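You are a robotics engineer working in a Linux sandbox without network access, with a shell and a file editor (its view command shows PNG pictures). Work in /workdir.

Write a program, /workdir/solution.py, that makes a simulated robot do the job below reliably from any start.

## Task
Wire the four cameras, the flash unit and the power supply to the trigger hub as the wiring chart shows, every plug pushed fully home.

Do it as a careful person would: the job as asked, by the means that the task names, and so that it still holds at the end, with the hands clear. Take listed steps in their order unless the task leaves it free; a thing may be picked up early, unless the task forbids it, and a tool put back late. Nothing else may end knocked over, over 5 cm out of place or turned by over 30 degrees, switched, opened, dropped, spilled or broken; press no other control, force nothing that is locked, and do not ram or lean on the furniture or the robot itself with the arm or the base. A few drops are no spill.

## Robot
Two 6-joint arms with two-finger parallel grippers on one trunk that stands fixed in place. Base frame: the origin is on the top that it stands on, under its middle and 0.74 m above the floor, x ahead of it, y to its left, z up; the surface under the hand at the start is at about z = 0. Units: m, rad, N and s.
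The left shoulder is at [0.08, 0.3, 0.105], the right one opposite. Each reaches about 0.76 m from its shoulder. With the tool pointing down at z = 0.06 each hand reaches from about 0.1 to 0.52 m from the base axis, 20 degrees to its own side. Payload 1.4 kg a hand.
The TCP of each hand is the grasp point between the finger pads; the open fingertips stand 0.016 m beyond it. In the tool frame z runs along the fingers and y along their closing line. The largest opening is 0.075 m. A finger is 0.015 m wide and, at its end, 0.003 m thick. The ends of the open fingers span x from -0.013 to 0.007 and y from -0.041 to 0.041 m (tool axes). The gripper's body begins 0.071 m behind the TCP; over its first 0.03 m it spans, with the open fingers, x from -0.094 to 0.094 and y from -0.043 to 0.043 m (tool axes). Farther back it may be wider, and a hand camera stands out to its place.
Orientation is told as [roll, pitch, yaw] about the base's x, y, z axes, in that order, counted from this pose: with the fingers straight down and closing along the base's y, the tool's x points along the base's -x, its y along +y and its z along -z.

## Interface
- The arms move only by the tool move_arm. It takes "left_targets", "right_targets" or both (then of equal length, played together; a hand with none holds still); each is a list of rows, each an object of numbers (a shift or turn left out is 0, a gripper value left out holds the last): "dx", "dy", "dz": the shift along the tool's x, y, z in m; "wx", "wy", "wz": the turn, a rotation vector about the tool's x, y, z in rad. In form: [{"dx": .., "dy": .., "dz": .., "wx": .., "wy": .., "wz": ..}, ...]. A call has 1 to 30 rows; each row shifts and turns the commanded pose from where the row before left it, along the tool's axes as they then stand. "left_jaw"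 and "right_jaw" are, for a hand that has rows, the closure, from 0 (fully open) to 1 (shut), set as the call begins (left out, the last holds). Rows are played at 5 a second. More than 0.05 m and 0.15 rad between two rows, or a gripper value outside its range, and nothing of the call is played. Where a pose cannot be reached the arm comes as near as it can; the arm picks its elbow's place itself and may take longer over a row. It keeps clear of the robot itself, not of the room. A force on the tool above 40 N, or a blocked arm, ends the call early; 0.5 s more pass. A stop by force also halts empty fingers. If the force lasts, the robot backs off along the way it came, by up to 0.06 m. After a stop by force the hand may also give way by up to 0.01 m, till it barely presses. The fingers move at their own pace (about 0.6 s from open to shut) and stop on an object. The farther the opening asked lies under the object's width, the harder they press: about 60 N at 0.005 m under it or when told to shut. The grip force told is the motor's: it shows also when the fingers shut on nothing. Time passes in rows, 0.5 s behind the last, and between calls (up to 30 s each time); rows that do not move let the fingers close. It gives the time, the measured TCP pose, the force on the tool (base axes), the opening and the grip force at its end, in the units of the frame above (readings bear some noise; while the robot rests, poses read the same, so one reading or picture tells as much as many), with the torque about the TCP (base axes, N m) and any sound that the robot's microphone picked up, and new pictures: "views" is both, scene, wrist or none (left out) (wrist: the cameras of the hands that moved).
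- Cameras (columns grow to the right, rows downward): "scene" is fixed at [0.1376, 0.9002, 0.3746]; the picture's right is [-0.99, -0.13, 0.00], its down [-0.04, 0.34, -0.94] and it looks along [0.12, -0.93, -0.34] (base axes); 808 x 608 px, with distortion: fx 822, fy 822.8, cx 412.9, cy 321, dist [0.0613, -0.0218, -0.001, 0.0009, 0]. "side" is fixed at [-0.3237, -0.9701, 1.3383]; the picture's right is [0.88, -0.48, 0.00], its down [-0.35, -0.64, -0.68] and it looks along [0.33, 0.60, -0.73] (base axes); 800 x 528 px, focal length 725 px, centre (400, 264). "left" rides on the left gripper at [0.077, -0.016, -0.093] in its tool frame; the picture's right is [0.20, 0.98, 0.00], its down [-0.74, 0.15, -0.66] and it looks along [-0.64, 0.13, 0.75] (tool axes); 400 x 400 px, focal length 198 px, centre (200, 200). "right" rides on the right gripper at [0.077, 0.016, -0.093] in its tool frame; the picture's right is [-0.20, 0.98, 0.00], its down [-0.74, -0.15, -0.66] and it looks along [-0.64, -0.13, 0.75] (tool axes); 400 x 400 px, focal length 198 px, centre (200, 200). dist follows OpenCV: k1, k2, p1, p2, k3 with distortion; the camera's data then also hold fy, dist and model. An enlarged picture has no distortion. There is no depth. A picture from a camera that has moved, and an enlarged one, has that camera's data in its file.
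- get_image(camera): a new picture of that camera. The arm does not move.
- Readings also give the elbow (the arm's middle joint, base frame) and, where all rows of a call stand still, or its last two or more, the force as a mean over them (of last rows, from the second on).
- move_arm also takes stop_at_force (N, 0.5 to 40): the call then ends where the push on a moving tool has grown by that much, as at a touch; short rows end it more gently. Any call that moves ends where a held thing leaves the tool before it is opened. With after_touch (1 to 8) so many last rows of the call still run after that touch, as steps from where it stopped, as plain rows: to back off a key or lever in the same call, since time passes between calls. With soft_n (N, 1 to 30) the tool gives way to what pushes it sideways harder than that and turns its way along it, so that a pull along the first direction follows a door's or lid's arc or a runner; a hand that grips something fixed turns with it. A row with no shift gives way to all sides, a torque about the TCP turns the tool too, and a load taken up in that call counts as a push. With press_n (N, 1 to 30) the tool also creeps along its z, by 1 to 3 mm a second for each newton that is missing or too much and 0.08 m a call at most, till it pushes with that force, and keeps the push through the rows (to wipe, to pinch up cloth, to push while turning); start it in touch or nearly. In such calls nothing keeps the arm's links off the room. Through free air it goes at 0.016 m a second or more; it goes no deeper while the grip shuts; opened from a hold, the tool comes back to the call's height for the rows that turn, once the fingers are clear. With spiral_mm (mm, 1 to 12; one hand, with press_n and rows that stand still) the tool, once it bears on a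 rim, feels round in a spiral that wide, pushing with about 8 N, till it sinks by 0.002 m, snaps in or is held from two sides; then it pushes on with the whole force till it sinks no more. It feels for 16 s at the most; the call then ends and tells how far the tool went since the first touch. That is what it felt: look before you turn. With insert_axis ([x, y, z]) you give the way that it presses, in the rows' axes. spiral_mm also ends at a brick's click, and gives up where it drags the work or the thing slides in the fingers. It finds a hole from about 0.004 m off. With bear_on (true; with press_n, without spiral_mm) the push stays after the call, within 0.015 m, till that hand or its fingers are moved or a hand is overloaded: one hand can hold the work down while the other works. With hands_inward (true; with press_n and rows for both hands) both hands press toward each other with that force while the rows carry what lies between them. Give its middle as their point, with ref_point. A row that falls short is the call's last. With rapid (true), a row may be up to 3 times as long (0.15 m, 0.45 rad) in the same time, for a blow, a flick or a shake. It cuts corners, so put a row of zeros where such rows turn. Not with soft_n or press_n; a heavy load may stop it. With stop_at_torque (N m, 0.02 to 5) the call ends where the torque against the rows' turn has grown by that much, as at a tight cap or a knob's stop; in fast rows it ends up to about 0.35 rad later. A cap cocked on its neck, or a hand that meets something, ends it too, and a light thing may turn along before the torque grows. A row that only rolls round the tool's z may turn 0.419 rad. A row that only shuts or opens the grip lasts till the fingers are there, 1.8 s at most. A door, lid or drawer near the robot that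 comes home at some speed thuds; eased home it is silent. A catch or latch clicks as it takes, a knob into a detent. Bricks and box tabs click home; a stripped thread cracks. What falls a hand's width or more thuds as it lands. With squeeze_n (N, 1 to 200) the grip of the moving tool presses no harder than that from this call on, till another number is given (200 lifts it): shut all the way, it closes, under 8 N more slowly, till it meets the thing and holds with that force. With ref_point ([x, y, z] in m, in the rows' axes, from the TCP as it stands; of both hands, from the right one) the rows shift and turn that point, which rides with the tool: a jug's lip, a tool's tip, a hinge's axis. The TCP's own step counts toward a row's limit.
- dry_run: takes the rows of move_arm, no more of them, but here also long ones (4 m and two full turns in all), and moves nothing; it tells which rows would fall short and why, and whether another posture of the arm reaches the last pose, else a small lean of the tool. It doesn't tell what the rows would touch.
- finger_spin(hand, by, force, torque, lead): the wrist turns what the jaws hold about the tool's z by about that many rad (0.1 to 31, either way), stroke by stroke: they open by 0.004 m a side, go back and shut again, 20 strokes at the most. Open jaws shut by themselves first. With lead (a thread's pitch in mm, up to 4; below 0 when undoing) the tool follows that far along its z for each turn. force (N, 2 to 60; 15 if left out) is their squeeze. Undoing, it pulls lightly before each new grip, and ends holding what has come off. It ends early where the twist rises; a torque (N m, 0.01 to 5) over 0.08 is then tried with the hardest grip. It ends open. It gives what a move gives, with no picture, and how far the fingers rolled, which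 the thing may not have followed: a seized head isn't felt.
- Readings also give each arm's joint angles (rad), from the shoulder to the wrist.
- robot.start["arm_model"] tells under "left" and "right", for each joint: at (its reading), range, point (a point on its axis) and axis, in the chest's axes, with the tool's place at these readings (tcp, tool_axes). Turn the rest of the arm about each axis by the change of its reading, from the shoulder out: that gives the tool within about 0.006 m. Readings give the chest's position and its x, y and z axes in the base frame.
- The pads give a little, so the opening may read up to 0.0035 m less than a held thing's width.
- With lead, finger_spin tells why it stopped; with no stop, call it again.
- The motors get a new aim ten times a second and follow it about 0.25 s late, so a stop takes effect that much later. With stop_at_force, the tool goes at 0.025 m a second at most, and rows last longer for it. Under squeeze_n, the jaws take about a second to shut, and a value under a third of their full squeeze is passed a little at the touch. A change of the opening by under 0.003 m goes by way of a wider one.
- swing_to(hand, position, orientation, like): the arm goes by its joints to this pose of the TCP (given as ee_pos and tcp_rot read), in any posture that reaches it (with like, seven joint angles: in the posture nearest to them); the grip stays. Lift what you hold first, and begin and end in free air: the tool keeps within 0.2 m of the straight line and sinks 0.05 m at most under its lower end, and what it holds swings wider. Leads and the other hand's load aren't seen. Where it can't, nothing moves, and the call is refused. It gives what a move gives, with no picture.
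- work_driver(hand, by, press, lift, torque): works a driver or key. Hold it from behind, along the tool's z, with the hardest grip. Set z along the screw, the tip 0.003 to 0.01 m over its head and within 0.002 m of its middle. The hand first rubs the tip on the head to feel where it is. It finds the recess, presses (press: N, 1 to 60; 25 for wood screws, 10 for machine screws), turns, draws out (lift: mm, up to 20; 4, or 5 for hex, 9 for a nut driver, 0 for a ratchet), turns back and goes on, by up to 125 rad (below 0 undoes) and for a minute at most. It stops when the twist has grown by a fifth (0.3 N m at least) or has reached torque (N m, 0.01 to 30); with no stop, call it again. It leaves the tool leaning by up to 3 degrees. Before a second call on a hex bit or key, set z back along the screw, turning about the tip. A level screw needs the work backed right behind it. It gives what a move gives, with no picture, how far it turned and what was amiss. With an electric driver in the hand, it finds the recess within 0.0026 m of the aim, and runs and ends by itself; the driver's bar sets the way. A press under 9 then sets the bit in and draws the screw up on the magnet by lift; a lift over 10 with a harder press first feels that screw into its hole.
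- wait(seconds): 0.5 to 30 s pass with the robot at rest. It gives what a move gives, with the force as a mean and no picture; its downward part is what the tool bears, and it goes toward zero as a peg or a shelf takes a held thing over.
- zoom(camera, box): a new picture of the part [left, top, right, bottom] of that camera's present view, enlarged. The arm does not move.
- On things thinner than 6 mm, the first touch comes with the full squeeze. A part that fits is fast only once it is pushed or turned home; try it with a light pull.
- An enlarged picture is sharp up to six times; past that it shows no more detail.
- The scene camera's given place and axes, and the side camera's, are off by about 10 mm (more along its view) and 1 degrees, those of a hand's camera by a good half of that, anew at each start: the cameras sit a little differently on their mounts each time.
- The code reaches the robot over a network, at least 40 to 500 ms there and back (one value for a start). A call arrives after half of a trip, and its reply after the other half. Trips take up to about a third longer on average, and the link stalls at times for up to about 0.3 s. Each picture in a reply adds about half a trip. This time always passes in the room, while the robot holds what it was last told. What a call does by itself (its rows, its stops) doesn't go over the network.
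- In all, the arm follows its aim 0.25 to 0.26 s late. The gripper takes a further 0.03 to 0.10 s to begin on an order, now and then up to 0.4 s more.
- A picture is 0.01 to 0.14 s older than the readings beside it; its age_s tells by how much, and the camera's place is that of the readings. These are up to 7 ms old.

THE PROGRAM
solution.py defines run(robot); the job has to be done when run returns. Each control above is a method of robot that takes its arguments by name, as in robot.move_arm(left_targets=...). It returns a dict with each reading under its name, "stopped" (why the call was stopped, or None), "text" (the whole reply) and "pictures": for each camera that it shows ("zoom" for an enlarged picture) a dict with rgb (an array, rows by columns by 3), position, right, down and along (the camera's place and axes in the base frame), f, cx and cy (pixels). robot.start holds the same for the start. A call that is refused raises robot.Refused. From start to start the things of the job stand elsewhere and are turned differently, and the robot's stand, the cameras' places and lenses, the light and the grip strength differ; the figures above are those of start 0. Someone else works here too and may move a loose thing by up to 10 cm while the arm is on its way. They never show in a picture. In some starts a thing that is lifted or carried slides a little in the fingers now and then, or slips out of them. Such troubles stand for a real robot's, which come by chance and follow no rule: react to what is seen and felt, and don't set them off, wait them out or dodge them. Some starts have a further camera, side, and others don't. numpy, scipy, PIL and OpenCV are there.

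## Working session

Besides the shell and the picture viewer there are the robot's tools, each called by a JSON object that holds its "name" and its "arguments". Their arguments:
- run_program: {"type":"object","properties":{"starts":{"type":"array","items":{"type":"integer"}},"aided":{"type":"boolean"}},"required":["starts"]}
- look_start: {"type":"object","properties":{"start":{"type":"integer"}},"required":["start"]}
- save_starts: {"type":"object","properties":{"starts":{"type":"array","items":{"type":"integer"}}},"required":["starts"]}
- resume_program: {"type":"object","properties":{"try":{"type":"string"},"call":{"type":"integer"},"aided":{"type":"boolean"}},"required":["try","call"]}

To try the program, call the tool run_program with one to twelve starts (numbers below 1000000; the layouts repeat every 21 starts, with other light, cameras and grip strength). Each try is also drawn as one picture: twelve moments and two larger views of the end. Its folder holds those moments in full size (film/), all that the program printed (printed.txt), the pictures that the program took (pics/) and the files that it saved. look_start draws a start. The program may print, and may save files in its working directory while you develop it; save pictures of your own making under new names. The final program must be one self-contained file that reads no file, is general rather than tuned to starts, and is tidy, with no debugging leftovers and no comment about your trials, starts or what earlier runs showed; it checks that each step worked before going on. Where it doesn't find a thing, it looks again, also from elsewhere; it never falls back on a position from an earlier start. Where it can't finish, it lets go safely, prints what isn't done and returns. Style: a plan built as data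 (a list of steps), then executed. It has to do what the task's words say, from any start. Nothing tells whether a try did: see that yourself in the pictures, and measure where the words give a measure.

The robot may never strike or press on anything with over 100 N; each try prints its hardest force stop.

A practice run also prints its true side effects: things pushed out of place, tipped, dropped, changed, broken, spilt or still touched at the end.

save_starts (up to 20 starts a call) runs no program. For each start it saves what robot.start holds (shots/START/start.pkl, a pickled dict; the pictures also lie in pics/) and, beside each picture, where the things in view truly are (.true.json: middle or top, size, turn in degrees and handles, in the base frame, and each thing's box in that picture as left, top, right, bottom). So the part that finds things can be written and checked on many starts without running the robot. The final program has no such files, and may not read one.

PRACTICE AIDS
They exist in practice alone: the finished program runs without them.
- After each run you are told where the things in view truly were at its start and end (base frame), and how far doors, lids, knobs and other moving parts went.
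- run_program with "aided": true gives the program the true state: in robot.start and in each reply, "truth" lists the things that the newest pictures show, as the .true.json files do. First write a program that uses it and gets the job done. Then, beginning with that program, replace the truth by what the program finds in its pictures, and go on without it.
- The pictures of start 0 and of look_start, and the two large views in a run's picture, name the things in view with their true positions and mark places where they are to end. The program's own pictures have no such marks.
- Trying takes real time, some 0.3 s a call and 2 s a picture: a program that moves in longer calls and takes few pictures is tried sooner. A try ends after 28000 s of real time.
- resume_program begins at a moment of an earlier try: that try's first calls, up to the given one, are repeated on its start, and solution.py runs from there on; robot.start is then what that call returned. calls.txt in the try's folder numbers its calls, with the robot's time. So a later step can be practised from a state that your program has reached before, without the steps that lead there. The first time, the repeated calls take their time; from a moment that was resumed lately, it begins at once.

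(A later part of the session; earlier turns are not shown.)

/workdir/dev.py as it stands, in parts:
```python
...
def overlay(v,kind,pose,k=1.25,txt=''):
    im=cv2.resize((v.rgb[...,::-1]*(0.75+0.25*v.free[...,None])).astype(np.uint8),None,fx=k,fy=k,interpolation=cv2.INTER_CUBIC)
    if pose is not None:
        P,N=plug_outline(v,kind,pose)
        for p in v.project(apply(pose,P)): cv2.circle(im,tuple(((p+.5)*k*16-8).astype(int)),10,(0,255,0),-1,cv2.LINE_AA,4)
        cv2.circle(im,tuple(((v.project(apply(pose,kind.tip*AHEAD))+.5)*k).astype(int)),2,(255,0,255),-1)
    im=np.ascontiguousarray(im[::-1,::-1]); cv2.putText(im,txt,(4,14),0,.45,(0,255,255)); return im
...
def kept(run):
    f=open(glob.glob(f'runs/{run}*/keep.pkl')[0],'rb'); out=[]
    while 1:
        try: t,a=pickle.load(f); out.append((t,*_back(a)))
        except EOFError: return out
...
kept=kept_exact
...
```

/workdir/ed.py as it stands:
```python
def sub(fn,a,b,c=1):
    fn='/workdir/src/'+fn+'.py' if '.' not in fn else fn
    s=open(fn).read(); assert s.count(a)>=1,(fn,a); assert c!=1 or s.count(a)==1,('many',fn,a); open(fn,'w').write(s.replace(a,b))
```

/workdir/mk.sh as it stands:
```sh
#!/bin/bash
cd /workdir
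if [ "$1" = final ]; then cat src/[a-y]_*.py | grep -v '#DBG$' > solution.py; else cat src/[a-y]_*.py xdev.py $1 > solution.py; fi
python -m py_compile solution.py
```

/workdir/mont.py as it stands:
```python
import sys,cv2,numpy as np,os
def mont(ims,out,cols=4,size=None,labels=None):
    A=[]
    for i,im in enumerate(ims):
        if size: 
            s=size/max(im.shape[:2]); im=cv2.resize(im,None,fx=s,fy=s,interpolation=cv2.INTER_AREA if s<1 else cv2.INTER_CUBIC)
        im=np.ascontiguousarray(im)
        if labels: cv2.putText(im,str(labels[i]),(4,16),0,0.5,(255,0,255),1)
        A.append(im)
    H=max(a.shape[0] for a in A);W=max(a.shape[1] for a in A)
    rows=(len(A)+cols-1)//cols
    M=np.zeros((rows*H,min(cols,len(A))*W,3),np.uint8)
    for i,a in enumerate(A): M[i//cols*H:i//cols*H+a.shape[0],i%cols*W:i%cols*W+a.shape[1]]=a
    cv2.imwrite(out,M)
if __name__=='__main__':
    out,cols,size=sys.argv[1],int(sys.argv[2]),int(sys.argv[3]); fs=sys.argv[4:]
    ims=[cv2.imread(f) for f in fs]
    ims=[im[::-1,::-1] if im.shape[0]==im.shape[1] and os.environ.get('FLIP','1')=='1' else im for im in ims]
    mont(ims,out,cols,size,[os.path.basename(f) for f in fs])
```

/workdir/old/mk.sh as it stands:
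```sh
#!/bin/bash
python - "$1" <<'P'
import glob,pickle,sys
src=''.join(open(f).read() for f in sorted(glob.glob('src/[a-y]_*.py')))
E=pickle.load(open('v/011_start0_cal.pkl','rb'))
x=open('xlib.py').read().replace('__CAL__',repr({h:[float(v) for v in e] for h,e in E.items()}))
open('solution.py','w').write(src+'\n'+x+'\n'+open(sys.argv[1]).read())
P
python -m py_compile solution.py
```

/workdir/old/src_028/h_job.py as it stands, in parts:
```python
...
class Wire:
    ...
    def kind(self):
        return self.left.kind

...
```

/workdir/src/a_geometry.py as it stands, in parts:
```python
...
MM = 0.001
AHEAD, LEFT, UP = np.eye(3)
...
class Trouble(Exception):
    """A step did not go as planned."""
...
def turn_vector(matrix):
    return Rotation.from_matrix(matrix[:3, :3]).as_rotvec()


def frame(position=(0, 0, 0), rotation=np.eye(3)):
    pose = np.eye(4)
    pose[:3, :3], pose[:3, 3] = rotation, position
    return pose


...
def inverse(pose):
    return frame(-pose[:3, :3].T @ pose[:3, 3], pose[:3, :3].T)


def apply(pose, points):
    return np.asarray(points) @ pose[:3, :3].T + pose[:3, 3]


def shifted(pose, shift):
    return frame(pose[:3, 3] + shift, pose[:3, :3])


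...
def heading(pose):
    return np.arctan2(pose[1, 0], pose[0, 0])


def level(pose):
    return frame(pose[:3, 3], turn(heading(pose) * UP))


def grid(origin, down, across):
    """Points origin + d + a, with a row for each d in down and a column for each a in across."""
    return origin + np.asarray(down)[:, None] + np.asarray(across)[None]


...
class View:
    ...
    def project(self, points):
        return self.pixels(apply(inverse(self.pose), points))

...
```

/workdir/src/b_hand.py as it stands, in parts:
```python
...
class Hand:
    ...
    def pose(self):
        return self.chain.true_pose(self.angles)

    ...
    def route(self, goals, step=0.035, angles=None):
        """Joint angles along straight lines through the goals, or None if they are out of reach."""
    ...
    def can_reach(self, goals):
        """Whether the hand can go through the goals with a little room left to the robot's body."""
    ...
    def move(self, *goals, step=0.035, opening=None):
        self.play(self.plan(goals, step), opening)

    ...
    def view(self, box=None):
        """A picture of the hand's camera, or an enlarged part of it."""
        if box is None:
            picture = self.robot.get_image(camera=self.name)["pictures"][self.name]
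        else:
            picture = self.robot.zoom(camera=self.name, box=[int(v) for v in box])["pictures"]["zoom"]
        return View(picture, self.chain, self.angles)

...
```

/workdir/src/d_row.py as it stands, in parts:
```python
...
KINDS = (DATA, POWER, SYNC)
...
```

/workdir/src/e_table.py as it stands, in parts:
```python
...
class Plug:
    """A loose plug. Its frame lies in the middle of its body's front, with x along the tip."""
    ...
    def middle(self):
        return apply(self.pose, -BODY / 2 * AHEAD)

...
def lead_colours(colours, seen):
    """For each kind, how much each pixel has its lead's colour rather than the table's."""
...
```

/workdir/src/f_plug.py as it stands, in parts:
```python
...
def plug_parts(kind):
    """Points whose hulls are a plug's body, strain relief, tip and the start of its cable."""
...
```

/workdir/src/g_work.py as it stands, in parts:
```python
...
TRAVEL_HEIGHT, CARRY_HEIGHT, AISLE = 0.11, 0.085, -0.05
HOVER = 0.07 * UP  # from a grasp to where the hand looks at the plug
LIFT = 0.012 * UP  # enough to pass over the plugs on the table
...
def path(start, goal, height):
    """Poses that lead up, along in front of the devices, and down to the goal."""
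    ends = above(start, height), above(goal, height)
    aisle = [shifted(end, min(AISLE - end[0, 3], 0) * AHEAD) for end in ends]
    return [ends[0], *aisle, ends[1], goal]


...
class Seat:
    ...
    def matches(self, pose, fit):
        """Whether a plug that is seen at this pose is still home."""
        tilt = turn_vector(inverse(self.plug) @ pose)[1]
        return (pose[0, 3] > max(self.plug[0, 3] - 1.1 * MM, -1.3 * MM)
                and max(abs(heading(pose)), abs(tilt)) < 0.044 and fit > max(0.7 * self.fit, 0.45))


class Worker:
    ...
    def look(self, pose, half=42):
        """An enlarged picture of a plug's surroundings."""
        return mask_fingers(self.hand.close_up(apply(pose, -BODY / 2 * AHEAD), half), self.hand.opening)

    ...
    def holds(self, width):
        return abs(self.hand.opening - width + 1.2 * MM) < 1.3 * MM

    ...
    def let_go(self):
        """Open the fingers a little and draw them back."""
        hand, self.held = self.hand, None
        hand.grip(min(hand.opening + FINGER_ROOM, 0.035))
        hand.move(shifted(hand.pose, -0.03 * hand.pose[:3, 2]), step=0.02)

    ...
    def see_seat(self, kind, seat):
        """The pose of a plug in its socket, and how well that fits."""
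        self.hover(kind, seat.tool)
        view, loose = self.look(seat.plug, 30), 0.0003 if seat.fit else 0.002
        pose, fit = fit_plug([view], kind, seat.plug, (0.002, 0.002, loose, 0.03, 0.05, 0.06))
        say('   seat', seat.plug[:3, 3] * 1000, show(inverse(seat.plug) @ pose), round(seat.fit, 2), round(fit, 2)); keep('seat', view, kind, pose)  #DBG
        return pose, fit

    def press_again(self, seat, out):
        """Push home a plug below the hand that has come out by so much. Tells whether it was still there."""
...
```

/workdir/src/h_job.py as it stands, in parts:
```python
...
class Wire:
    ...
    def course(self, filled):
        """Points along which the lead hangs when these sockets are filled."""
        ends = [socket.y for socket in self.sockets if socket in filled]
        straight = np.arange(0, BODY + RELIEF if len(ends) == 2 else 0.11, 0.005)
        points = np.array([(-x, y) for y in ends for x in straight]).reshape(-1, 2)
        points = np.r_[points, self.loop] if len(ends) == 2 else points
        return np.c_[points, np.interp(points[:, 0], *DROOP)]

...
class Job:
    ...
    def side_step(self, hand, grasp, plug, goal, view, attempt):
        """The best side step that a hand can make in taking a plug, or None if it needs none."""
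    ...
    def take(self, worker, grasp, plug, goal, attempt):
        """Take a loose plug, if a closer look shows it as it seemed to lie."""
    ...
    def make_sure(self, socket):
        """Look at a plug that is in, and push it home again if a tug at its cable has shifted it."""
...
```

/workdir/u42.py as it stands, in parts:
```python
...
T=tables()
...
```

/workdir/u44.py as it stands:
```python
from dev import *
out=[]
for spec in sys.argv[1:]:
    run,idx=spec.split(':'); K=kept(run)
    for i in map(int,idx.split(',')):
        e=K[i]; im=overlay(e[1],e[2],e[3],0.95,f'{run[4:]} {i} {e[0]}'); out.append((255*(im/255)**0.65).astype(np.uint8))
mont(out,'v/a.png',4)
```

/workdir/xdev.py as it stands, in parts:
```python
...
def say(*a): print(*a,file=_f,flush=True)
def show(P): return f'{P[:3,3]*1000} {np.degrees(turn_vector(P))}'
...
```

```bash
cd /workdir && for s in 66 68 82 72; do echo == $s; grep -B12 -A2 "^TROUBLE" runs/033_start$s/dbg.txt | grep -v "^leads\|     F \|line up\|touch" | cut -c1-170; done; echo; grep -A60 "camera 2 from the left left -0.5 4" runs/033_start70/dbg.txt | cut -c1-150 | head -48
```

```text
== 66
  HOME camera 4 from the left after 1
   seat [  -0.5 -227.2   50.4] [ 0.1 -0.6  0.5] [-0.2 -0.1 -0.1] 0.0 0.89
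      [84 table t=953]
PLACE data [ -97.5 -127.5    5.5] 30 -> CAM 3 right -0.5 32
   hover [ 2.  -0.1  0.7] [ 0.1 -1.4 -2.5] z 6.2 [0.64, 0.31, 0.65, 0.4]
   down [0.6 1.1 0.9] z 6.5 0.78 [-1.2 -1.1 -0.5] [ 0.2 -1.  -1.2]
   closed 15.8 [-0.5 -0.4  0.5]
   held [-0.8 -0.2  0.7] [-0.1 -0.4  0.1] [0.9, 0.8, 0.9, 0.84, 0.83]
   held [-1.2 -0.   1.8] [-0.2 -5.8 -0.1] [0.85, 0.76, 0.87, 0.91, 0.63]
TROUBLE the plug sits too deep in the fingers
      [89 table t=999]
== 68
  HOME camera 1 from the left after 1
   seat [ -0.  229.8  49.7] [-0.7 -0.9  0.3] [-0.  -0.3 -0.4] 0.0 0.92
   match data [-82.5 100.    5.5] True 5.4
      [18 table t=385]
PLACE data [-82.5 100.    5.5] -5 -> camera 2 from the left left -0.5 33
   hover [ 6.5 10.3 -1. ] [95.   5.8  0.1] z 4.5 [0.16, 0.41, 0.0, 0.01, 0.12, 0.0]
   down [ 1.5 -1.5 -0.6] z 6.1 0.49 [ 1.5 -0.5 -0.3] [-1.8  0.9 -0.2]
   closed 10.1 [ 1.5 -1.1 -0.2]
TROUBLE laid flat
      [21 table t=430]
--
  HOME the supply's OUT after 1
   seat [  0.2 302.4  49.2] [-0.2 -1.4 -0.2] [-0.   0.1 -0.1] 0.0 0.89
      [53 table t=718]
PLACE data [ -27.5 -161.3    5.5] 0 -> CAM 3 right -0.5 181
   hover [-0.5  1.8  0.8] [-2.1 -0.4  0.1] z 6.3 [0.45, 0.25, 0.44, 0.25]
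   down [ 1.7 -1.1 -0.5] z 6.4 0.76 [-4.1 -2.1 -1.4] [-1.2  0.8  0.2]
   closed 16.0 [ 0.  -0.3  0. ]
   held [-0.3 -0.1  0. ] [-0.1 -0.1  0.1] [0.81, 0.73, 0.82, 0.75, 0.72]
   held [-1.9  0.1  2. ] [ 0.  -8.4 -0.2] [0.68, 0.69, 0.7, 0.76, 0.67]
TROUBLE the plug sits too deep in the fingers
      [58 table t=765]
PLACE data [ -37.5 -212.5    5.5] -10 -> camera 4 from the left right -0.5 233
   hover [1.9 0.4 0.8] [-1.9 -0.8 -0.3] z 6.3 [0.48, 0.32, 0.48, 0.32]
   down [ 1.5 -0.  -0. ] z 6.2 0.68 [ 0.3  0.3 -0.9] [-1.  -0.4  0.1]
   closed 16.1 [ 0.2 -0.1 -0.2]
   held [-0.5 -0.1  0.3] [-0.1  0.3  0.1] [0.81, 0.72, 0.82, 0.72, 0.72]
   held [-0.3 -0.   0.1] [-0.  -0.4  0. ] [0.83, 0.78, 0.84, 0.6, 0.82]
   held [-1.  -0.1  3.3] [-0.2 -6.1  0.1] [0.74, 0.67, 0.79, 0.72, 0.81]
TROUBLE the plug sits too deep in the fingers
      [64 table t=812]
== 82
  HOME camera 4 from the left after 1
   seat [   1.4 -228.4   50. ] [-0.8  0.3  0.1] [-0.2 -0.2  0.4] 0.0 0.87
      [75 table t=860]
PLACE data [-145.  -153.8    5.5] -20 -> CAM 3 right -0.5 6
   hover [3.4 1.1 3.1] [-2.3 -4.5  5. ] z 8.6 [0.37, 0.26, 0.37, 0.28]
   parted 0.0 [ 4.6 17.4  0. ] [0.3 0.6 0.5] [-0.7 -1.1  0.1]
   down [0.9 1.2 4.2] z 8.6 0.19 [-0.5  1.3  1.5] [-0.9 -0.7 -3.2]
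   down [1.  1.2 4. ] z 8.6 0.18 [-1.1  1.2  4.8] [-1.8 -1.3 -5. ]
   down [0.9 1.2 4.1] z 8.6 0.19 [-2.9 -0.7  5.5] [-2.5 -1.8 -5. ]
   closed 1.7 [-2.8 -1.1  4.7]
TROUBLE the fingers do not hold the plug by its sides
      [80 table t=932]
== 72
  HOME CAM 1 after 1
   seat [ 0.8 60.6 49.2] [-0.5  0.3  0.2] [ 0.3 -0.3 -0.6] 0.0 0.88
      [86 table t=994]
PLACE data [-131.3  198.7    5.5] -10 -> camera 1 from the left left -0.5 22
   hover [4.1 1.7 2.4] [ 3.8 -2.  -1.9] z 7.9 [0.31, 0.18, 0.32, 0.19]
   parted 0.0 [ 2.5 11.7  0. ] [ 0.4 -1.2  0.5] [-1.1  1.4 -0.8]
   down [ 4.6 -3.8  5.4] z 7.9 0.21 [1.4 0.4 3.2] [-2.8  3.6 -3.9]
   down [ 4.9 -2.8  4.6] z 7.9 0.15 [ 0.8 -1.1  3.9] [-5.  5. -5.]
   down [ 4.6 -2.9  4.4] z 7.9 0.13 [ 1.6 -1.6  3.4] [-5.  5. -5.]
   closed 0.0 [ 0.3 -0.8  1.3]
TROUBLE the fingers did not get hold of the plug alone
      [91 table t=1043]

PLACE data [-122.5   85.     5.5] 15 -> camera 2 from the left left -0.5 4
   hover [1.1 1.  0.7] [ 5.2 -1.2 -1.1] z 6.2 [0.37, 0.33, 0.13, 0.11, 0.35, 0.34]
   parted 30.0 [-0.  0.  0.] [1.5 0.1 0.7] [-0.3  1.8 -0.3]
   down [-0.8  3.9  3. ] z 5.7 0.65 [ 0.8 -0.8  2.2] [ 0.1 -1.3 -1.8]
   down [-0.4  3.8  2.6] z 5.4 0.69 [-1.1  1.5  1.8] [ 1.1 -3.7 -3.6]
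   down [-0.3  3.9  2.1] z 5.5 0.71 [ 1.  -2.2  4.4] [ 1.9 -5.  -5. ]
   closed 15.6 [-0.2 -0.6  3.2]
   held [-1.2  0.2  1.1] [ 0.1 -0.1 -0.1] [0.76, 0.61, 0.83, 0.51, 0.55]
   held [-0.1 -0.1 -0.1] [-0.1 -0.2 -0. ] [0.62, 0.57, 0.39, 0.64, 0.64]
      lag 3.2 True [ 0.5 -2.7 -0.9]
   held [-0.1 -0.1  0.1] [-0.1 -0.1 -0.1] [0.69, 0.63, 0.54, 0.54, 0.65]
   socket [ 0.   1.4 -0.4] 0.47 0.71
  try 0 0 0 depth 0.0
      lag 5.0 True [-2.9 -0.3 -1.5]
   line up [-1.7 -5.1 -1.5]
   line up [ 0.1 -2.   0.3]
   line up [ 0.7 -1.5  0.5]
   touch [ 2.7 -1.8  2.1] [-1.5 -4.8  0.5] False
     F 5 [  3.  164.8  51.9] [-2.8 -3.1  0.3] False
     F 13 [  3.  164.5  52. ] [ 0.3 -5.   1.8] False
  try 1 0 0 depth 1.9
   line up [1.4 0.2 1.6]
   line up [-0.6  0.7  0. ]
   touch [0.7 0.7 0.3] [-2.2 -3.   1. ] False
     F 5 [  2.9 167.1  49.5] [-4.7 -1.4  0.8] False
     F 13 [  3.  167.   49.8] [-3.7 -2.9  1.1] False
  try 2 0 -1.5 depth 1.8
   line up [-0.3  1.5 -0.1]
   line up [ 0.7  1.7 -0.6]
      lag 3.4 True [ 1.1 -1.1  0.3]
   line up [3.3 0.5 1.6]
   touch [ 0.3  0.9 -0.4] [-5.7  0.7 -1.5] False
     F 5 [  2.5 167.6  47.5] [-3.2 -1.2  0.6] False
     F 13 [  2.5 167.6  47.6] [-0.8 -4.1  0.3] False
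      lag 5.0 True [-0.8  1.1 -1.7]
   held [-0.  -0.1 -1. ] [-0.2  1.8 -0. ] [0.71, 0.66, 0.71, 0.56, 0.59]
   socket [ 0.  -0.2 -0.7] 0.42 0.62
  try 3 0 1.5 depth 1.4
   line up [-1.2  0.6 -0.5]
   touch [ 0.7 -0.2  1. ] [-2.8 -0.6 -0.2] False
     F 5 [  2.4 164.9  51.6] [-1.7 -0.2  1.3] False
     F 13 [  2.4 164.6  51.7] [-1.2 -1.2  0.4] False
  try 4 1.5 0 depth 1.3
   line up [-0.1 -0.4  0.3]
   touch [1.6 0.1 1.2] [-3.2 -0.1 -0.1] False
     F 5 [  3.4 166.8  50.4] [-2.4 -2.1  0.4] False
     F 13 [  6.1 167.2  50.9] [ 1.6 -2.5  0.7] False
     F 18 [ 11.3 167.   51.1] [ 2.8 -3.6 -1.7] True
```

```bash
cd /workdir && rm -f v/a.png; python u44.py 033_start66:85,87,88 033_start68:54,56,57,59,61,62,63 033_start82:76,77 033_start72:87,88 033_start70:$(grep -B3 "camera 2 from the left left -0.5 4" runs/033_start70/dbg.txt | grep -o "\[[0-9]* table" | tr -dc 0-9 | awk '{print $1+1","$1+4}')
```

```text
(no output)
```

View /workdir/v/a.png

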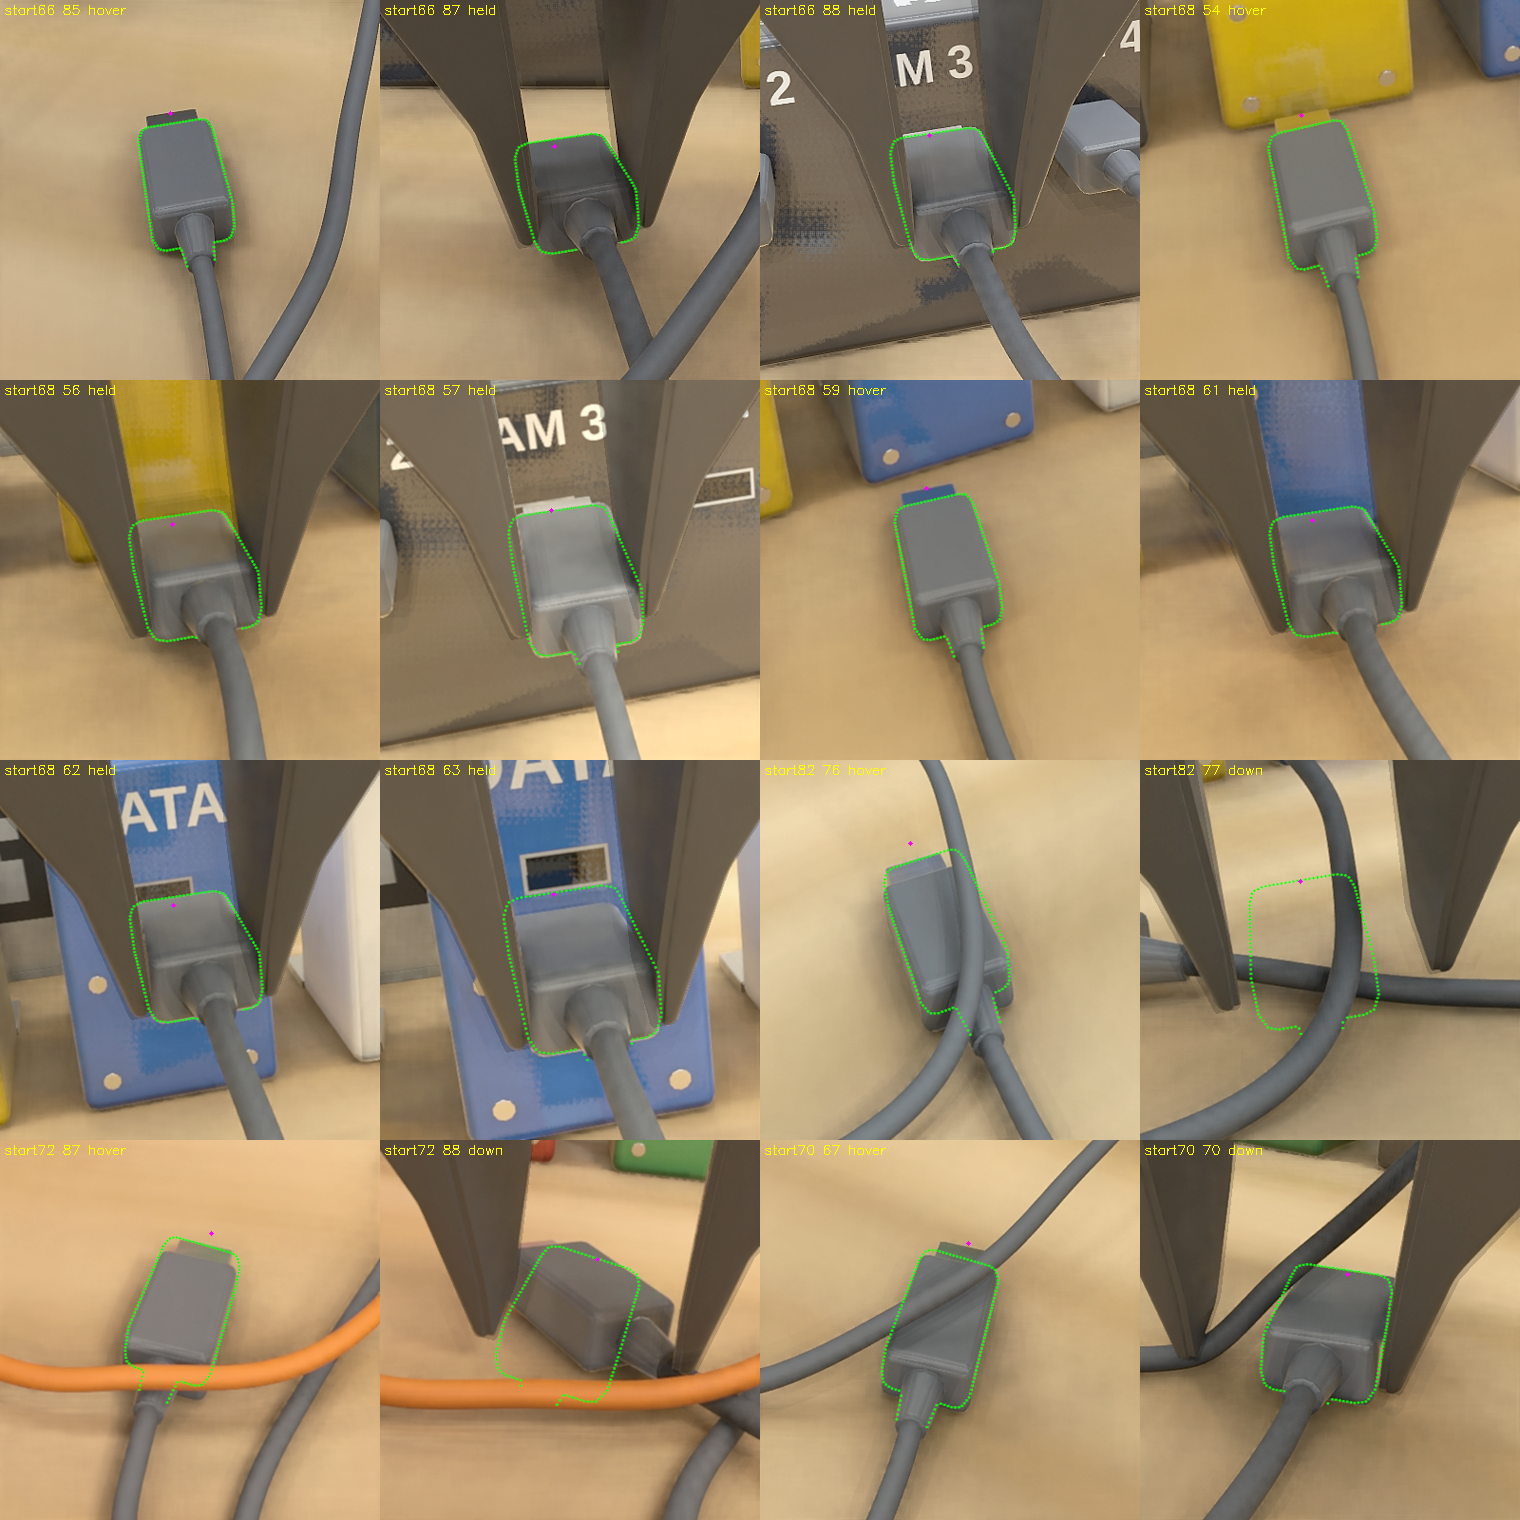

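```bash
cd /workdir && cat > u60.py <<'EOF'
import re,glob,sys,numpy as np
R=[]
for run in sys.argv[1:]:
  for f in sorted(glob.glob(f'runs/{run}_start*/dbg.txt')):
    for l in open(f):
        if l.startswith('   seat'):
            v=[float(x) for x in re.findall(r'-?\d+\.?\d*(?:e-?\d+)?',l)]
            if len(v)==11: R.append((f.split('/')[1],v))
            if 'PRESSED' in l: print(f,l)
first=[(n,v) for n,v in R if v[9]==0]; A=np.array([v for n,v in first])
x=A[:,0]+A[:,3]
print(len(A)); 
for name,a in (('x',x),('dx',A[:,3]),('dy',A[:,4]),('dz',A[:,5]),('tilt',A[:,7]),('yaw',A[:,8]),('fit',A[:,10])): print(name,np.percentile(a,[0,1,5,50,95,99,100]).round(2))
for (n,v),xx in zip(first,x):
    if xx<-1.3 or v[10]<0.55 or abs(v[7])>2.5: print(n,v)
EOF
python u60.py 030 033; grep -c PRESSED runs/030_*/dbg.txt runs/033_*/dbg.txt | grep -v ":0"; cat src/e_table.py | sed -n 1,60p
```

```text
291
x [-2.3  -2.02 -1.2  -0.1   1.15  1.62  2.1 ]
dx [-4.6  -2.03 -1.4  -0.3   0.8   1.41  2.7 ]
dy [-2.4  -1.8  -1.2  -0.2   1.2   1.71  3.  ]
dz [-2.4  -1.54 -0.75  0.2   0.8   1.1   1.2 ]
tilt [-1.5  -0.91 -0.6   0.1   1.4   2.32  2.8 ]
yaw [-1.2  -1.11 -0.9  -0.3   0.5   0.7   1.6 ]
fit [0.28 0.67 0.74 0.91 0.98 0.99 0.99]
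030_start25 [0.4, -163.8, 49.8, -1.8, -0.2, 0.5, -0.3, -0.6, -1.0, 0.0, 0.91]
030_start25 [0.0, -58.9, 50.4, -1.6, -0.7, 0.1, -0.4, -0.2, -0.5, 0.0, 0.9]
030_start25 [4.1, 19.3, 52.7, -4.6, 0.8, -1.9, -1.1, 2.7, -0.9, 0.0, 0.89]
030_start25 [-1.4, -164.0, 50.2, -0.1, 0.2, 0.7, -0.3, 1.3, 0.0, 0.0, 0.92]
030_start39 [-3.1, -299.7, 51.5, 0.8, 0.4, -0.5, -0.4, 0.4, -0.7, 0.0, 0.83]
030_start39 [-2.3, -299.3, 51.1, 0.9, -0.2, 0.2, -0.2, 0.6, 0.6, 0.0, 0.82]
033_start65 [0.6, -298.4, 51.8, 0.3, 0.3, -2.4, -0.2, 2.8, -0.2, 0.0, 0.75]
033_start66 [-1.5, -60.5, 50.1, -0.5, 1.4, 0.1, -0.1, -0.7, -0.6, 0.0, 0.94]
033_start66 [-2.1, -59.1, 50.2, 0.6, 0.6, -0.2, 0.2, 0.5, 0.5, 0.0, 0.95]
033_start69 [0.1, -60.2, 51.3, -0.7, 3.0, -1.5, -0.1, -0.3, 1.6, 0.0, 0.28]
033_start73 [-5.0, -58.1, 51.7, 2.7, -1.7, 0.4, -0.7, 0.5, -0.3, 0.0, 0.94]
033_start73 [-2.3, -59.8, 52.2, 0.1, 1.2, -0.6, -0.3, -0.6, 0.3, 0.0, 0.93]
033_start74 [-0.8, -164.9, 51.5, -0.6, 0.4, 0.0, -0.0, -0.6, 0.3, 0.0, 0.93]
runs/030_start24/dbg.txt:1
runs/030_start25/dbg.txt:2
runs/030_start28/dbg.txt:1
runs/030_start29/dbg.txt:1
runs/030_start35/dbg.txt:1
runs/030_start37/dbg.txt:1
runs/030_start39/dbg.txt:2
runs/033_start66/dbg.txt:1
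runs/033_start67/dbg.txt:1
runs/033_start68/dbg.txt:2
runs/033_start70/dbg.txt:1
runs/033_start73/dbg.txt:1
runs/033_start74/dbg.txt:2
# ---------------------------------------------------------------- the leads on the table

ROW_ENDS = (-0.331, 0.336)  # the y between which the devices stand
CABLE_LENGTH = 0.34


@dataclass(eq=False)
class Plug:
    """A loose plug. Its frame lies in the middle of its body's front, with x along the tip."""
    kind: Kind
    pose: np.ndarray
    score: float = 0.0
    seen: bool = True  # whether pose is where it was last seen, rather than a guess

    @property
    def middle(self):
        return apply(self.pose, -BODY / 2 * AHEAD)

    @property
    def tail(self):
        return apply(self.pose, -(BODY + RELIEF) * AHEAD)


def plug_pose(middle, angle):
    return frame(middle, turn(angle * UP)) @ frame(BODY / 2 * AHEAD)


def ramp_up(values, low, high):
    return np.clip((values - low) / (high - low), 0, 1)


def lead_colours(colours, seen):
    """For each kind, how much each pixel has its lead's colour rather than the table's."""
    red, green, blue = np.moveaxis(np.log(colours + 8), -1, 0)
    warmth, redness = red - blue, red - green
    wood = seen & (warmth > 0.3) & (warmth < 1.4) & (redness > 0.05) & (redness < 0.5)
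    if wood.sum() < 200:
        return {kind: np.zeros_like(red) for kind in KINDS}
    orange = 0.6 * redness + 0.4 * warmth
    clipped = ramp_up(colours[..., 0], 245, 254)  # there is more red than such a pixel tells
    warmth, light = warmth / np.median(warmth[wood]), red - np.median(red[wood])
    return {DATA: ramp_up(warmth, 0.88, 0.5) * ramp_up(light, -0.15, -0.35),
            SYNC: ramp_up(warmth, 0.65, 0.35) * ramp_up(light, -0.35, -0.2),
            POWER: ramp_up(orange - np.median(orange[wood]) + 0.07 * clipped, 0.14, 0.29)}


def behind_devices(points, eye):
    """Whether the devices hide these points of the table from an eye in front of them."""
    part = eye[0] / np.minimum(eye[0] - points[..., 0], -1e-6)
    crossing = eye[1] + part * (points[..., 1] - eye[1])
    low, high = np.minimum(crossing, points[..., 1]), np.maximum(crossing, points[..., 1])
    return (points[..., 0] > -0.001) & (high > ROW_ENDS[0]) & (low < ROW_ENDS[1])


def plug_zones(kind, angle, pitch):
    """Averaging weights for a plug that points this way: its body, its cable and what is round it."""
    steps = np.arange(-int(0.034 / pitch), int(0.034 / pitch) + 1) * pitch
    y, x = np.meshgrid(steps, steps)
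    along = (x * np.cos(angle) + y * np.sin(angle)) / MM
    aside = np.abs(y * np.cos(angle) - x * np.sin(angle)) / MM
```

```bash
cd /workdir && grep -h -B3 PRESSED runs/033_*/dbg.txt | grep -v "  F " | cut -c1-140; python - <<'EOF'
from ed import sub
sub('f_plug', '''def cable_as_seen(view, plug, kind, course):
    """The part of a cable's course near a plug, shifted to where a close view of the plug shows it."""
    near = course[np.linalg.norm(course[:, :2] - plug.middle[:2], axis=1) < 0.075]
    evidence = (lead_colours(view.rgb.astype(np.float32), view.free > 0.5)[kind] - 0.5) * view.free
    for part in plug_parts(plug.kind):
        cv2.fillConvexPoly(evidence, cv2.convexHull(view.project(apply(plug.pose, part)).astype(np.int32)), 0)
    steps = np.linspace(-0.02, 0.02, 21)
    shifts = grid(0, np.outer(steps, AHEAD), np.outer(steps, LEFT)).reshape(-1, 3)
    scores = ndimage.map_coordinates(evidence, view.project(near + shifts[:, None]).T[::-1], order=1).sum(axis=0)
''', '''def cable_evidence(view, plug, kind, points):
    """From -0.5 to 0.5, how much a close view of a plug shows a cable of this kind at a grid of points."""
    evidence = (lead_colours(view.rgb.astype(np.float32), view.free > 0.5)[kind] - 0.5) * view.free
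    for part in plug_parts(plug.kind):
        cv2.fillConvexPoly(evidence, cv2.convexHull(view.project(apply(plug.pose, part)).astype(np.int32)), 0)
    return ndimage.map_coordinates(evidence, view.project(points).T[::-1], order=1).T


def cable_on_nose(view, plug):
    """Whether a cable runs across the front of a plug, so that it would be lifted with it."""
    aside = np.outer((1, -1), plug.kind.width / 2 + np.linspace(0.004, 0.012, 5)).ravel()
    along = np.arange(-0.024, plug.kind.tip + 0.003, 0.001)
    points = apply(level(plug.pose), grid(0.003 * UP, np.outer(aside, LEFT), np.outer(along, AHEAD)))
    clear_of_row = points[..., 0] < -0.006
    return any((cable_evidence(view, plug, kind, points) * clear_of_row).max(axis=1).min() > 0.3 for kind in KINDS)


def cable_as_seen(view, plug, kind, course):
    """The part of a cable's course near a plug, shifted to where a close view of the plug shows it."""
    near = course[np.linalg.norm(course[:, :2] - plug.middle[:2], axis=1) < 0.075]
    steps = np.linspace(-0.02, 0.02, 21)
    shifts = grid(0, np.outer(steps, AHEAD), np.outer(steps, LEFT)).reshape(-1, 3)
    scores = cable_evidence(view, plug, kind, near + shifts[:, None]).sum(axis=1)
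''')
EOF
cat > u61.py <<'EOF'
from dev import *
import glob
out=[];n=0
for run in sys.argv[1:]:
  for d in sorted(glob.glob(f'runs/{run}_start*')):
    name=d.split('/')[1]; K=kept(name)
    for i,e in enumerate(K):
        if e[0]=='hover':
            n+=1
            if cable_on_nose(e[1],Plug(e[2],e[3])):
                im=overlay(e[1],e[2],e[3],0.6,f'{name} {i}'); out.append((255*(im/255)**0.65).astype(np.uint8))
print(n,len(out)); mont(out,'v/a.png',6)
EOF
rm -f v/a.png; python u61.py 030 033
```

```text
   seat [ -2.1 -59.1  50.2] [-0.4 -0.4 -0. ] [0.1 0.3 0.1] 0.94 0.94
   PRESSED again [-1.   0.6 -1.6] False
--
   seat [  -1.1 -164.1   49.7] [-0.5  0.3  0.1] [-0.5  0.5 -6. ] 0.93 0.9
   PRESSED again [ 3.   0.4 -0.3] False
--
   seat [ 0.5 61.9 49.5] [-1.3 -0.1  0. ] [-0.  -1.5 -2.6] 0.92 0.92
   PRESSED again [ 1.1 -0.1 -0.4] False
--
      lag 4.6 False [ 2.2  2.4 -0.2]
   PRESSED again [-0.2 -1.6 -4.2] False
--
   seat [ 0.3 61.3 49.4] [-2.1  0.2  0.1] [-0.3 -0.8 -7.2] 0.9 0.89
   PRESSED again [ 0.3  0.7 -1. ] False
--
   seat [ -2.3 -59.8  52.2] [-0.5  0.7 -0.1] [-0.4 -0.3  0.1] 0.94 0.94
   PRESSED again [-0.3 -0.3 -0.5] False
--
   seat [ -0.6 -99.6  50.3] [-0.8  0.3 -0. ] [-0.1  0.6  0.4] 0.99 0.99
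   PRESSED again [ 0.7 -0.5 -0.1] False
--
   seat [  -0.8 -164.9   51.5] [-1.1  0.9  0. ] [-0.1 -1.8  0.7] 0.93 0.92
   PRESSED again [-1.2 -0.1 -0.5] False
339 6
```

View /workdir/v/a.png

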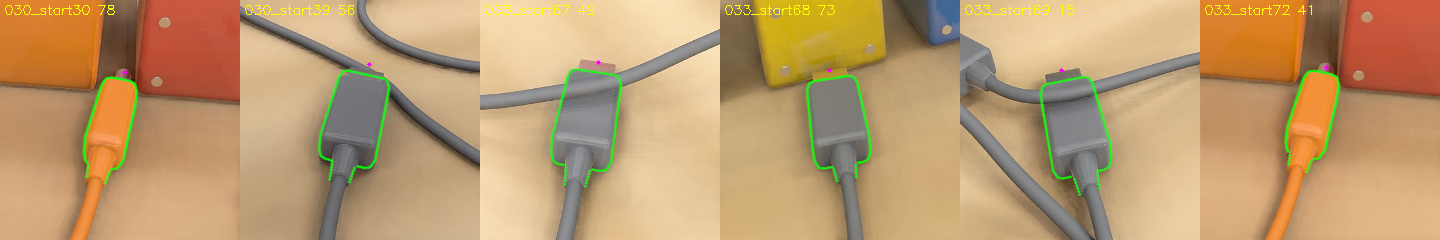

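```bash
cd /workdir && python - <<'EOF'
from ed import sub
sub('f_plug', 'points[..., 0] < -0.006', 'points[..., 0] < -0.018')
sub('g_work', '''    def take(self, pose, grasp, side_step):
        """Close the fingers on the plug below the hand and lift it, by way of a side step if there is one."""
''', '''    def take(self, pose, grasp, side_step, crossed):
        """Close the fingers on the plug below the hand and lift it, by way of a side step if there is one.

        A plug that is crossed by a cable is first drawn out from under it.
        """
''')
sub('g_work', '''            way_out += [shifted(way_out[0], back), shifted(way_out[0], back + across + to_aisle)]
''', '''            way_out += [shifted(way_out[0], back), shifted(way_out[0], back + across + to_aisle)]
        elif crossed:
            drawn = [shifted(way_out[0], rise - 0.035 * level(pose)[:3, 0]) for rise in (-0.8 * LIFT, 0)]
            way_out = drawn if hand.can_reach(drawn) else way_out
            say('   DRAWN', len(way_out))  #DBG
''')
sub('g_work', '''    def measure_held(self, view=None):
        """Find out how the plug sits in the fingers."""
        if not self.holds(self.kind.width):
            raise Trouble("the fingers do not hold the plug by its sides")
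        view = view or self.look(self.hand.pose @ self.held)
        slides = [(0, 0, 0), (0.005, 0, 0), (-0.005, 0, 0), (0, 0.004, -0.2), (0, -0.004, 0.2)]
''', '''    def slide(self, view=None):
        """By how much a view shows the plug to have moved in the fingers."""
        view = view or self.look(self.hand.pose @ self.held)
        slides = [(0, 0, 0), (0.005, 0, 0), (-0.005, 0, 0), (0, 0.004, -0.2), (0, -0.004, 0.2)]
''')
sub('g_work', '''        self.held = inverse(view.tool) @ pose

''', '''        return inverse(view.tool @ self.held) @ pose

    def measure_held(self, view=None):
        """Find out how the plug sits in the fingers."""
        def size(slide):
            return np.linalg.norm(slide[:3, 3]) + 0.015 * np.linalg.norm(turn_vector(slide))

        if not self.holds(self.kind.width):
            raise Trouble("the fingers do not hold the plug by its sides")
        slide, higher = self.slide(view), shifted(self.hand.pose, 0.015 * UP)
        if size(slide) > 0.0022 and self.hand.route([higher]):  # edges behind the plug may have misled the fit
            self.hand.move(higher, step=0.01)
            slide = min(slide, self.slide(), key=size)
            say('   SECOND look', show(slide))  #DBG
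        self.held = self.held @ slide

''')
sub('g_work', '''        tilt = turn_vector(inverse(self.plug) @ pose)[1]
        return (pose[0, 3] > max(self.plug[0, 3] - 1.1 * MM, -1.3 * MM)
                and max(abs(heading(pose)), abs(tilt)) < 0.044 and fit > max(0.7 * self.fit, 0.45))
''', '''        tilt = turn_vector(inverse(self.plug) @ pose)[1]
        return (pose[0, 3] > max(self.plug[0, 3] - 1.1 * MM, -1.3 * MM)
                and max(abs(heading(pose)), abs(tilt)) < 0.044 and fit > max(0.7 * self.fit, 0.45))
''')
EOF
grep -n "seat" src/g_work.py src/h_job.py | cut -c1-170; cat > u62.py <<'EOF'
import re,glob,sys,numpy as np
S=[]
for run in sys.argv[1:]:
  for f in sorted(glob.glob(f'runs/{run}_start*/dbg.txt')):
    prev=''
    for l in open(f):
        if l.startswith('   held'):
            v=[float(x) for x in re.findall(r'-?\d+\.?\d*(?:e-?\d+)?',l)]
            S.append((np.linalg.norm(v[:3])+15*np.radians(np.linalg.norm(v[3:6])),prev.split()[0]=='closed'))
        prev=l
S=np.array(S)
for k in (0,1): a=S[S[:,1]==k,0]; print(k,len(a),np.percentile(a,[50,80,90,95,99]).round(2),(a>2.2).mean())
EOF
python u62.py 030 033
```

```text
src/g_work.py:351:    def see_seat(self, kind, seat):
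src/g_work.py:353:        self.hover(kind, seat.tool)
src/g_work.py:354:        view, loose = self.look(seat.plug, 30), 0.0003 if seat.fit else 0.002
src/g_work.py:355:        pose, fit = fit_plug([view], kind, seat.plug, (0.002, 0.002, loose, 0.03, 0.05, 0.06))
src/g_work.py:356:        say('   seat', seat.plug[:3, 3] * 1000, show(inverse(seat.plug) @ pose), round(seat.fit, 2), round(fit, 2)); keep('seat', view, kind, pose)  #DB
src/g_work.py:359:    def press_again(self, seat, out):
src/g_work.py:362:        hand.settle(shifted(seat.tool, -out * AHEAD), step=0.02)
src/g_work.py:363:        self.held, hand.snapped = inverse(seat.tool) @ seat.plug, False
src/g_work.py:367:        aim = hand.angles_at(seat.tool)
src/g_work.py:371:        say('   PRESSED again', (hand.pose[:3, 3] - seat.tool[:3, 3]) * 1000, hand.snapped)  #DBG
src/g_work.py:372:        if hand.pose[0, 3] < seat.tool[0, 3] - 0.002:
src/h_job.py:155:        self.filled = {}  # the seat of the plug in each other socket
src/h_job.py:406:            seat = worker.plug_in(socket)
src/h_job.py:410:        self.filled[socket] = seat
src/h_job.py:413:        seat.plug, seat.fit = worker.see_seat(socket.kind, seat)
src/h_job.py:418:        seat = self.filled[socket]
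src/h_job.py:419:        pose, fit = seat.worker.see_seat(socket.kind, seat)
src/h_job.py:420:        if seat.matches(pose, fit):
src/h_job.py:422:        if not seat.worker.press_again(seat, np.clip(seat.plug[0, 3] - pose[0, 3], 0, 0.005)):
src/h_job.py:427:        seat.worker.let_go()
src/h_job.py:428:        seat.fit = 0
src/h_job.py:429:        seat.plug, seat.fit = seat.worker.see_seat(socket.kind, seat)
0 564 [0.38 0.7  0.91 1.21 2.77] 0.01773049645390071
1 285 [0.89 1.34 1.67 2.34 4.29] 0.056140350877192984
```

```bash
cd /workdir && python - <<'EOF'
from ed import sub
sub('g_work', '''        tilt = turn_vector(inverse(self.plug) @ pose)[1]
        return (pose[0, 3] > max(self.plug[0, 3] - 1.1 * MM, -1.3 * MM)
                and max(abs(heading(pose)), abs(tilt)) < 0.044 and fit > max(0.7 * self.fit, 0.45))
''', '''        least = max(self.plug[0, 3] - 1.1 * MM, -1.3 * MM) if self.fit else -2.5 * MM
        tilt = turn_vector(inverse(self.plug) @ pose)[1]
        return pose[0, 3] > least and max(abs(heading(pose)), abs(tilt)) < 0.044 and fit > max(0.7 * self.fit, 0.45)
''')
sub('g_work', '''    fit: float = 0.0

''', '''    fit: float = 0.0  # how well the plug showed there; 0 as long as it has only been felt

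''')
sub('h_job', '''        worker.let_go()
        seat.plug, seat.fit = worker.see_seat(socket.kind, seat)
        return True
''', '''        worker.let_go()
        self.make_sure(socket)
        return True
''')
sub('h_job', '''        seat = self.filled[socket]
        pose, fit = seat.worker.see_seat(socket.kind, seat)
        if seat.matches(pose, fit):
            return
        if not seat.worker.press_again(seat, np.clip(seat.plug[0, 3] - pose[0, 3], 0, 0.005)):
            del self.filled[socket]
            self.loose[socket] = Plug(socket.kind, frame((-0.02, socket.y, 0)), seen=False)
            self.table_changed = True
            raise Trouble(f"the plug has come out of {socket.name}")
        seat.worker.let_go()
        seat.fit = 0
        seat.plug, seat.fit = seat.worker.see_seat(socket.kind, seat)
''', '''        seat = self.filled[socket]
        for _ in range(2):
            pose, fit = seat.worker.see_seat(socket.kind, seat)
            if seat.matches(pose, fit):
                if not seat.fit:
                    seat.plug, seat.fit = pose, fit
                return
            if not seat.worker.press_again(seat, np.clip(seat.plug[0, 3] - pose[0, 3], 0, 0.005)):
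                del self.filled[socket]
                self.loose[socket] = Plug(socket.kind, frame((-0.04, socket.y, 0)), seen=False)
                self.table_changed = True
                raise Trouble(f"the plug has come out of {socket.name}")
            seat.worker.let_go()
            seat.fit = 0
''')
sub('h_job', '''"""Look at a plug that is in, and push it home again if a tug at its cable has shifted it."""''', '''"""Look at a plug that is in, and push it home again unless it stands as it should."""''')
sub('h_job', '''        onward = path(start, end, CARRY_HEIGHT) if end[2, 3] > 0.035 else [shifted(end, LIFT), end]
''', '''        to_socket = path(start, end, CARRY_HEIGHT) + [shifted(end, HOVER)]
        onward = to_socket if end[2, 3] > 0.035 else [shifted(end, LIFT), end]
''')
sub('h_job', '''        worker.take(pose, grasp, self.side_step(worker.hand, grasp, plug, goal, view, attempt))
''', '''        side_step = self.side_step(worker.hand, grasp, plug, goal, view, attempt)
        worker.take(pose, grasp, side_step, cable_on_nose(view, plug))
''')
EOF
./mk.sh; grep -n "" runs/033_start69/calls.txt | sed -n 150,200p | cut -c1-110
```

```text
150:150 273.7 s move_arm
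151:151 273.9 s get_image
152:152 275.7 s move_arm
153:153 275.9 s get_image
154:154 276.9 s move_arm
155:155 279.6 s move_arm
156:156 281.5 s dry_run
157:157 288.1 s move_arm
158:158 288.2 s zoom
159:159 289.1 s dry_run
160:160 293.2 s move_arm
161:161 293.4 s zoom
162:162 295.8 s move_arm
163:163 296.9 s move_arm
164:164 297.1 s zoom
165:165 300.2 s move_arm
166:166 300.4 s zoom
167:167 304.6 s move_arm
168:168 304.8 s zoom
169:169 309.1 s move_arm
170:170 314.4 s move_arm
171:171 315.9 s move_arm
172:172 318.6 s move_arm
173:173 321.7 s move_arm
174:174 325.6 s move_arm
175:175 326.9 s move_arm
176:176 329.1 s move_arm
177:177 330.2 s move_arm
178:178 334.5 s move_arm
179:179 334.7 s zoom
180:180 335.8 s move_arm
181:181 338.7 s move_arm
182:182 341.4 s move_arm
183:183 341.6 s get_image
184:184 343.4 s move_arm
185:185 343.5 s get_image
186:186 345.3 s move_arm
187:187 345.5 s get_image
188:188 347.3 s move_arm
189:189 347.5 s get_image
190:190 348.5 s move_arm
191:191 351.4 s move_arm
192:192 354.1 s move_arm
193:193 354.3 s get_image
194:194 356.1 s move_arm
195:195 356.2 s get_image
196:196 358.0 s move_arm
197:197 358.2 s get_image
198:198 360.1 s move_arm
199:199 360.3 s get_image
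200:200 361.3 s move_arm
```

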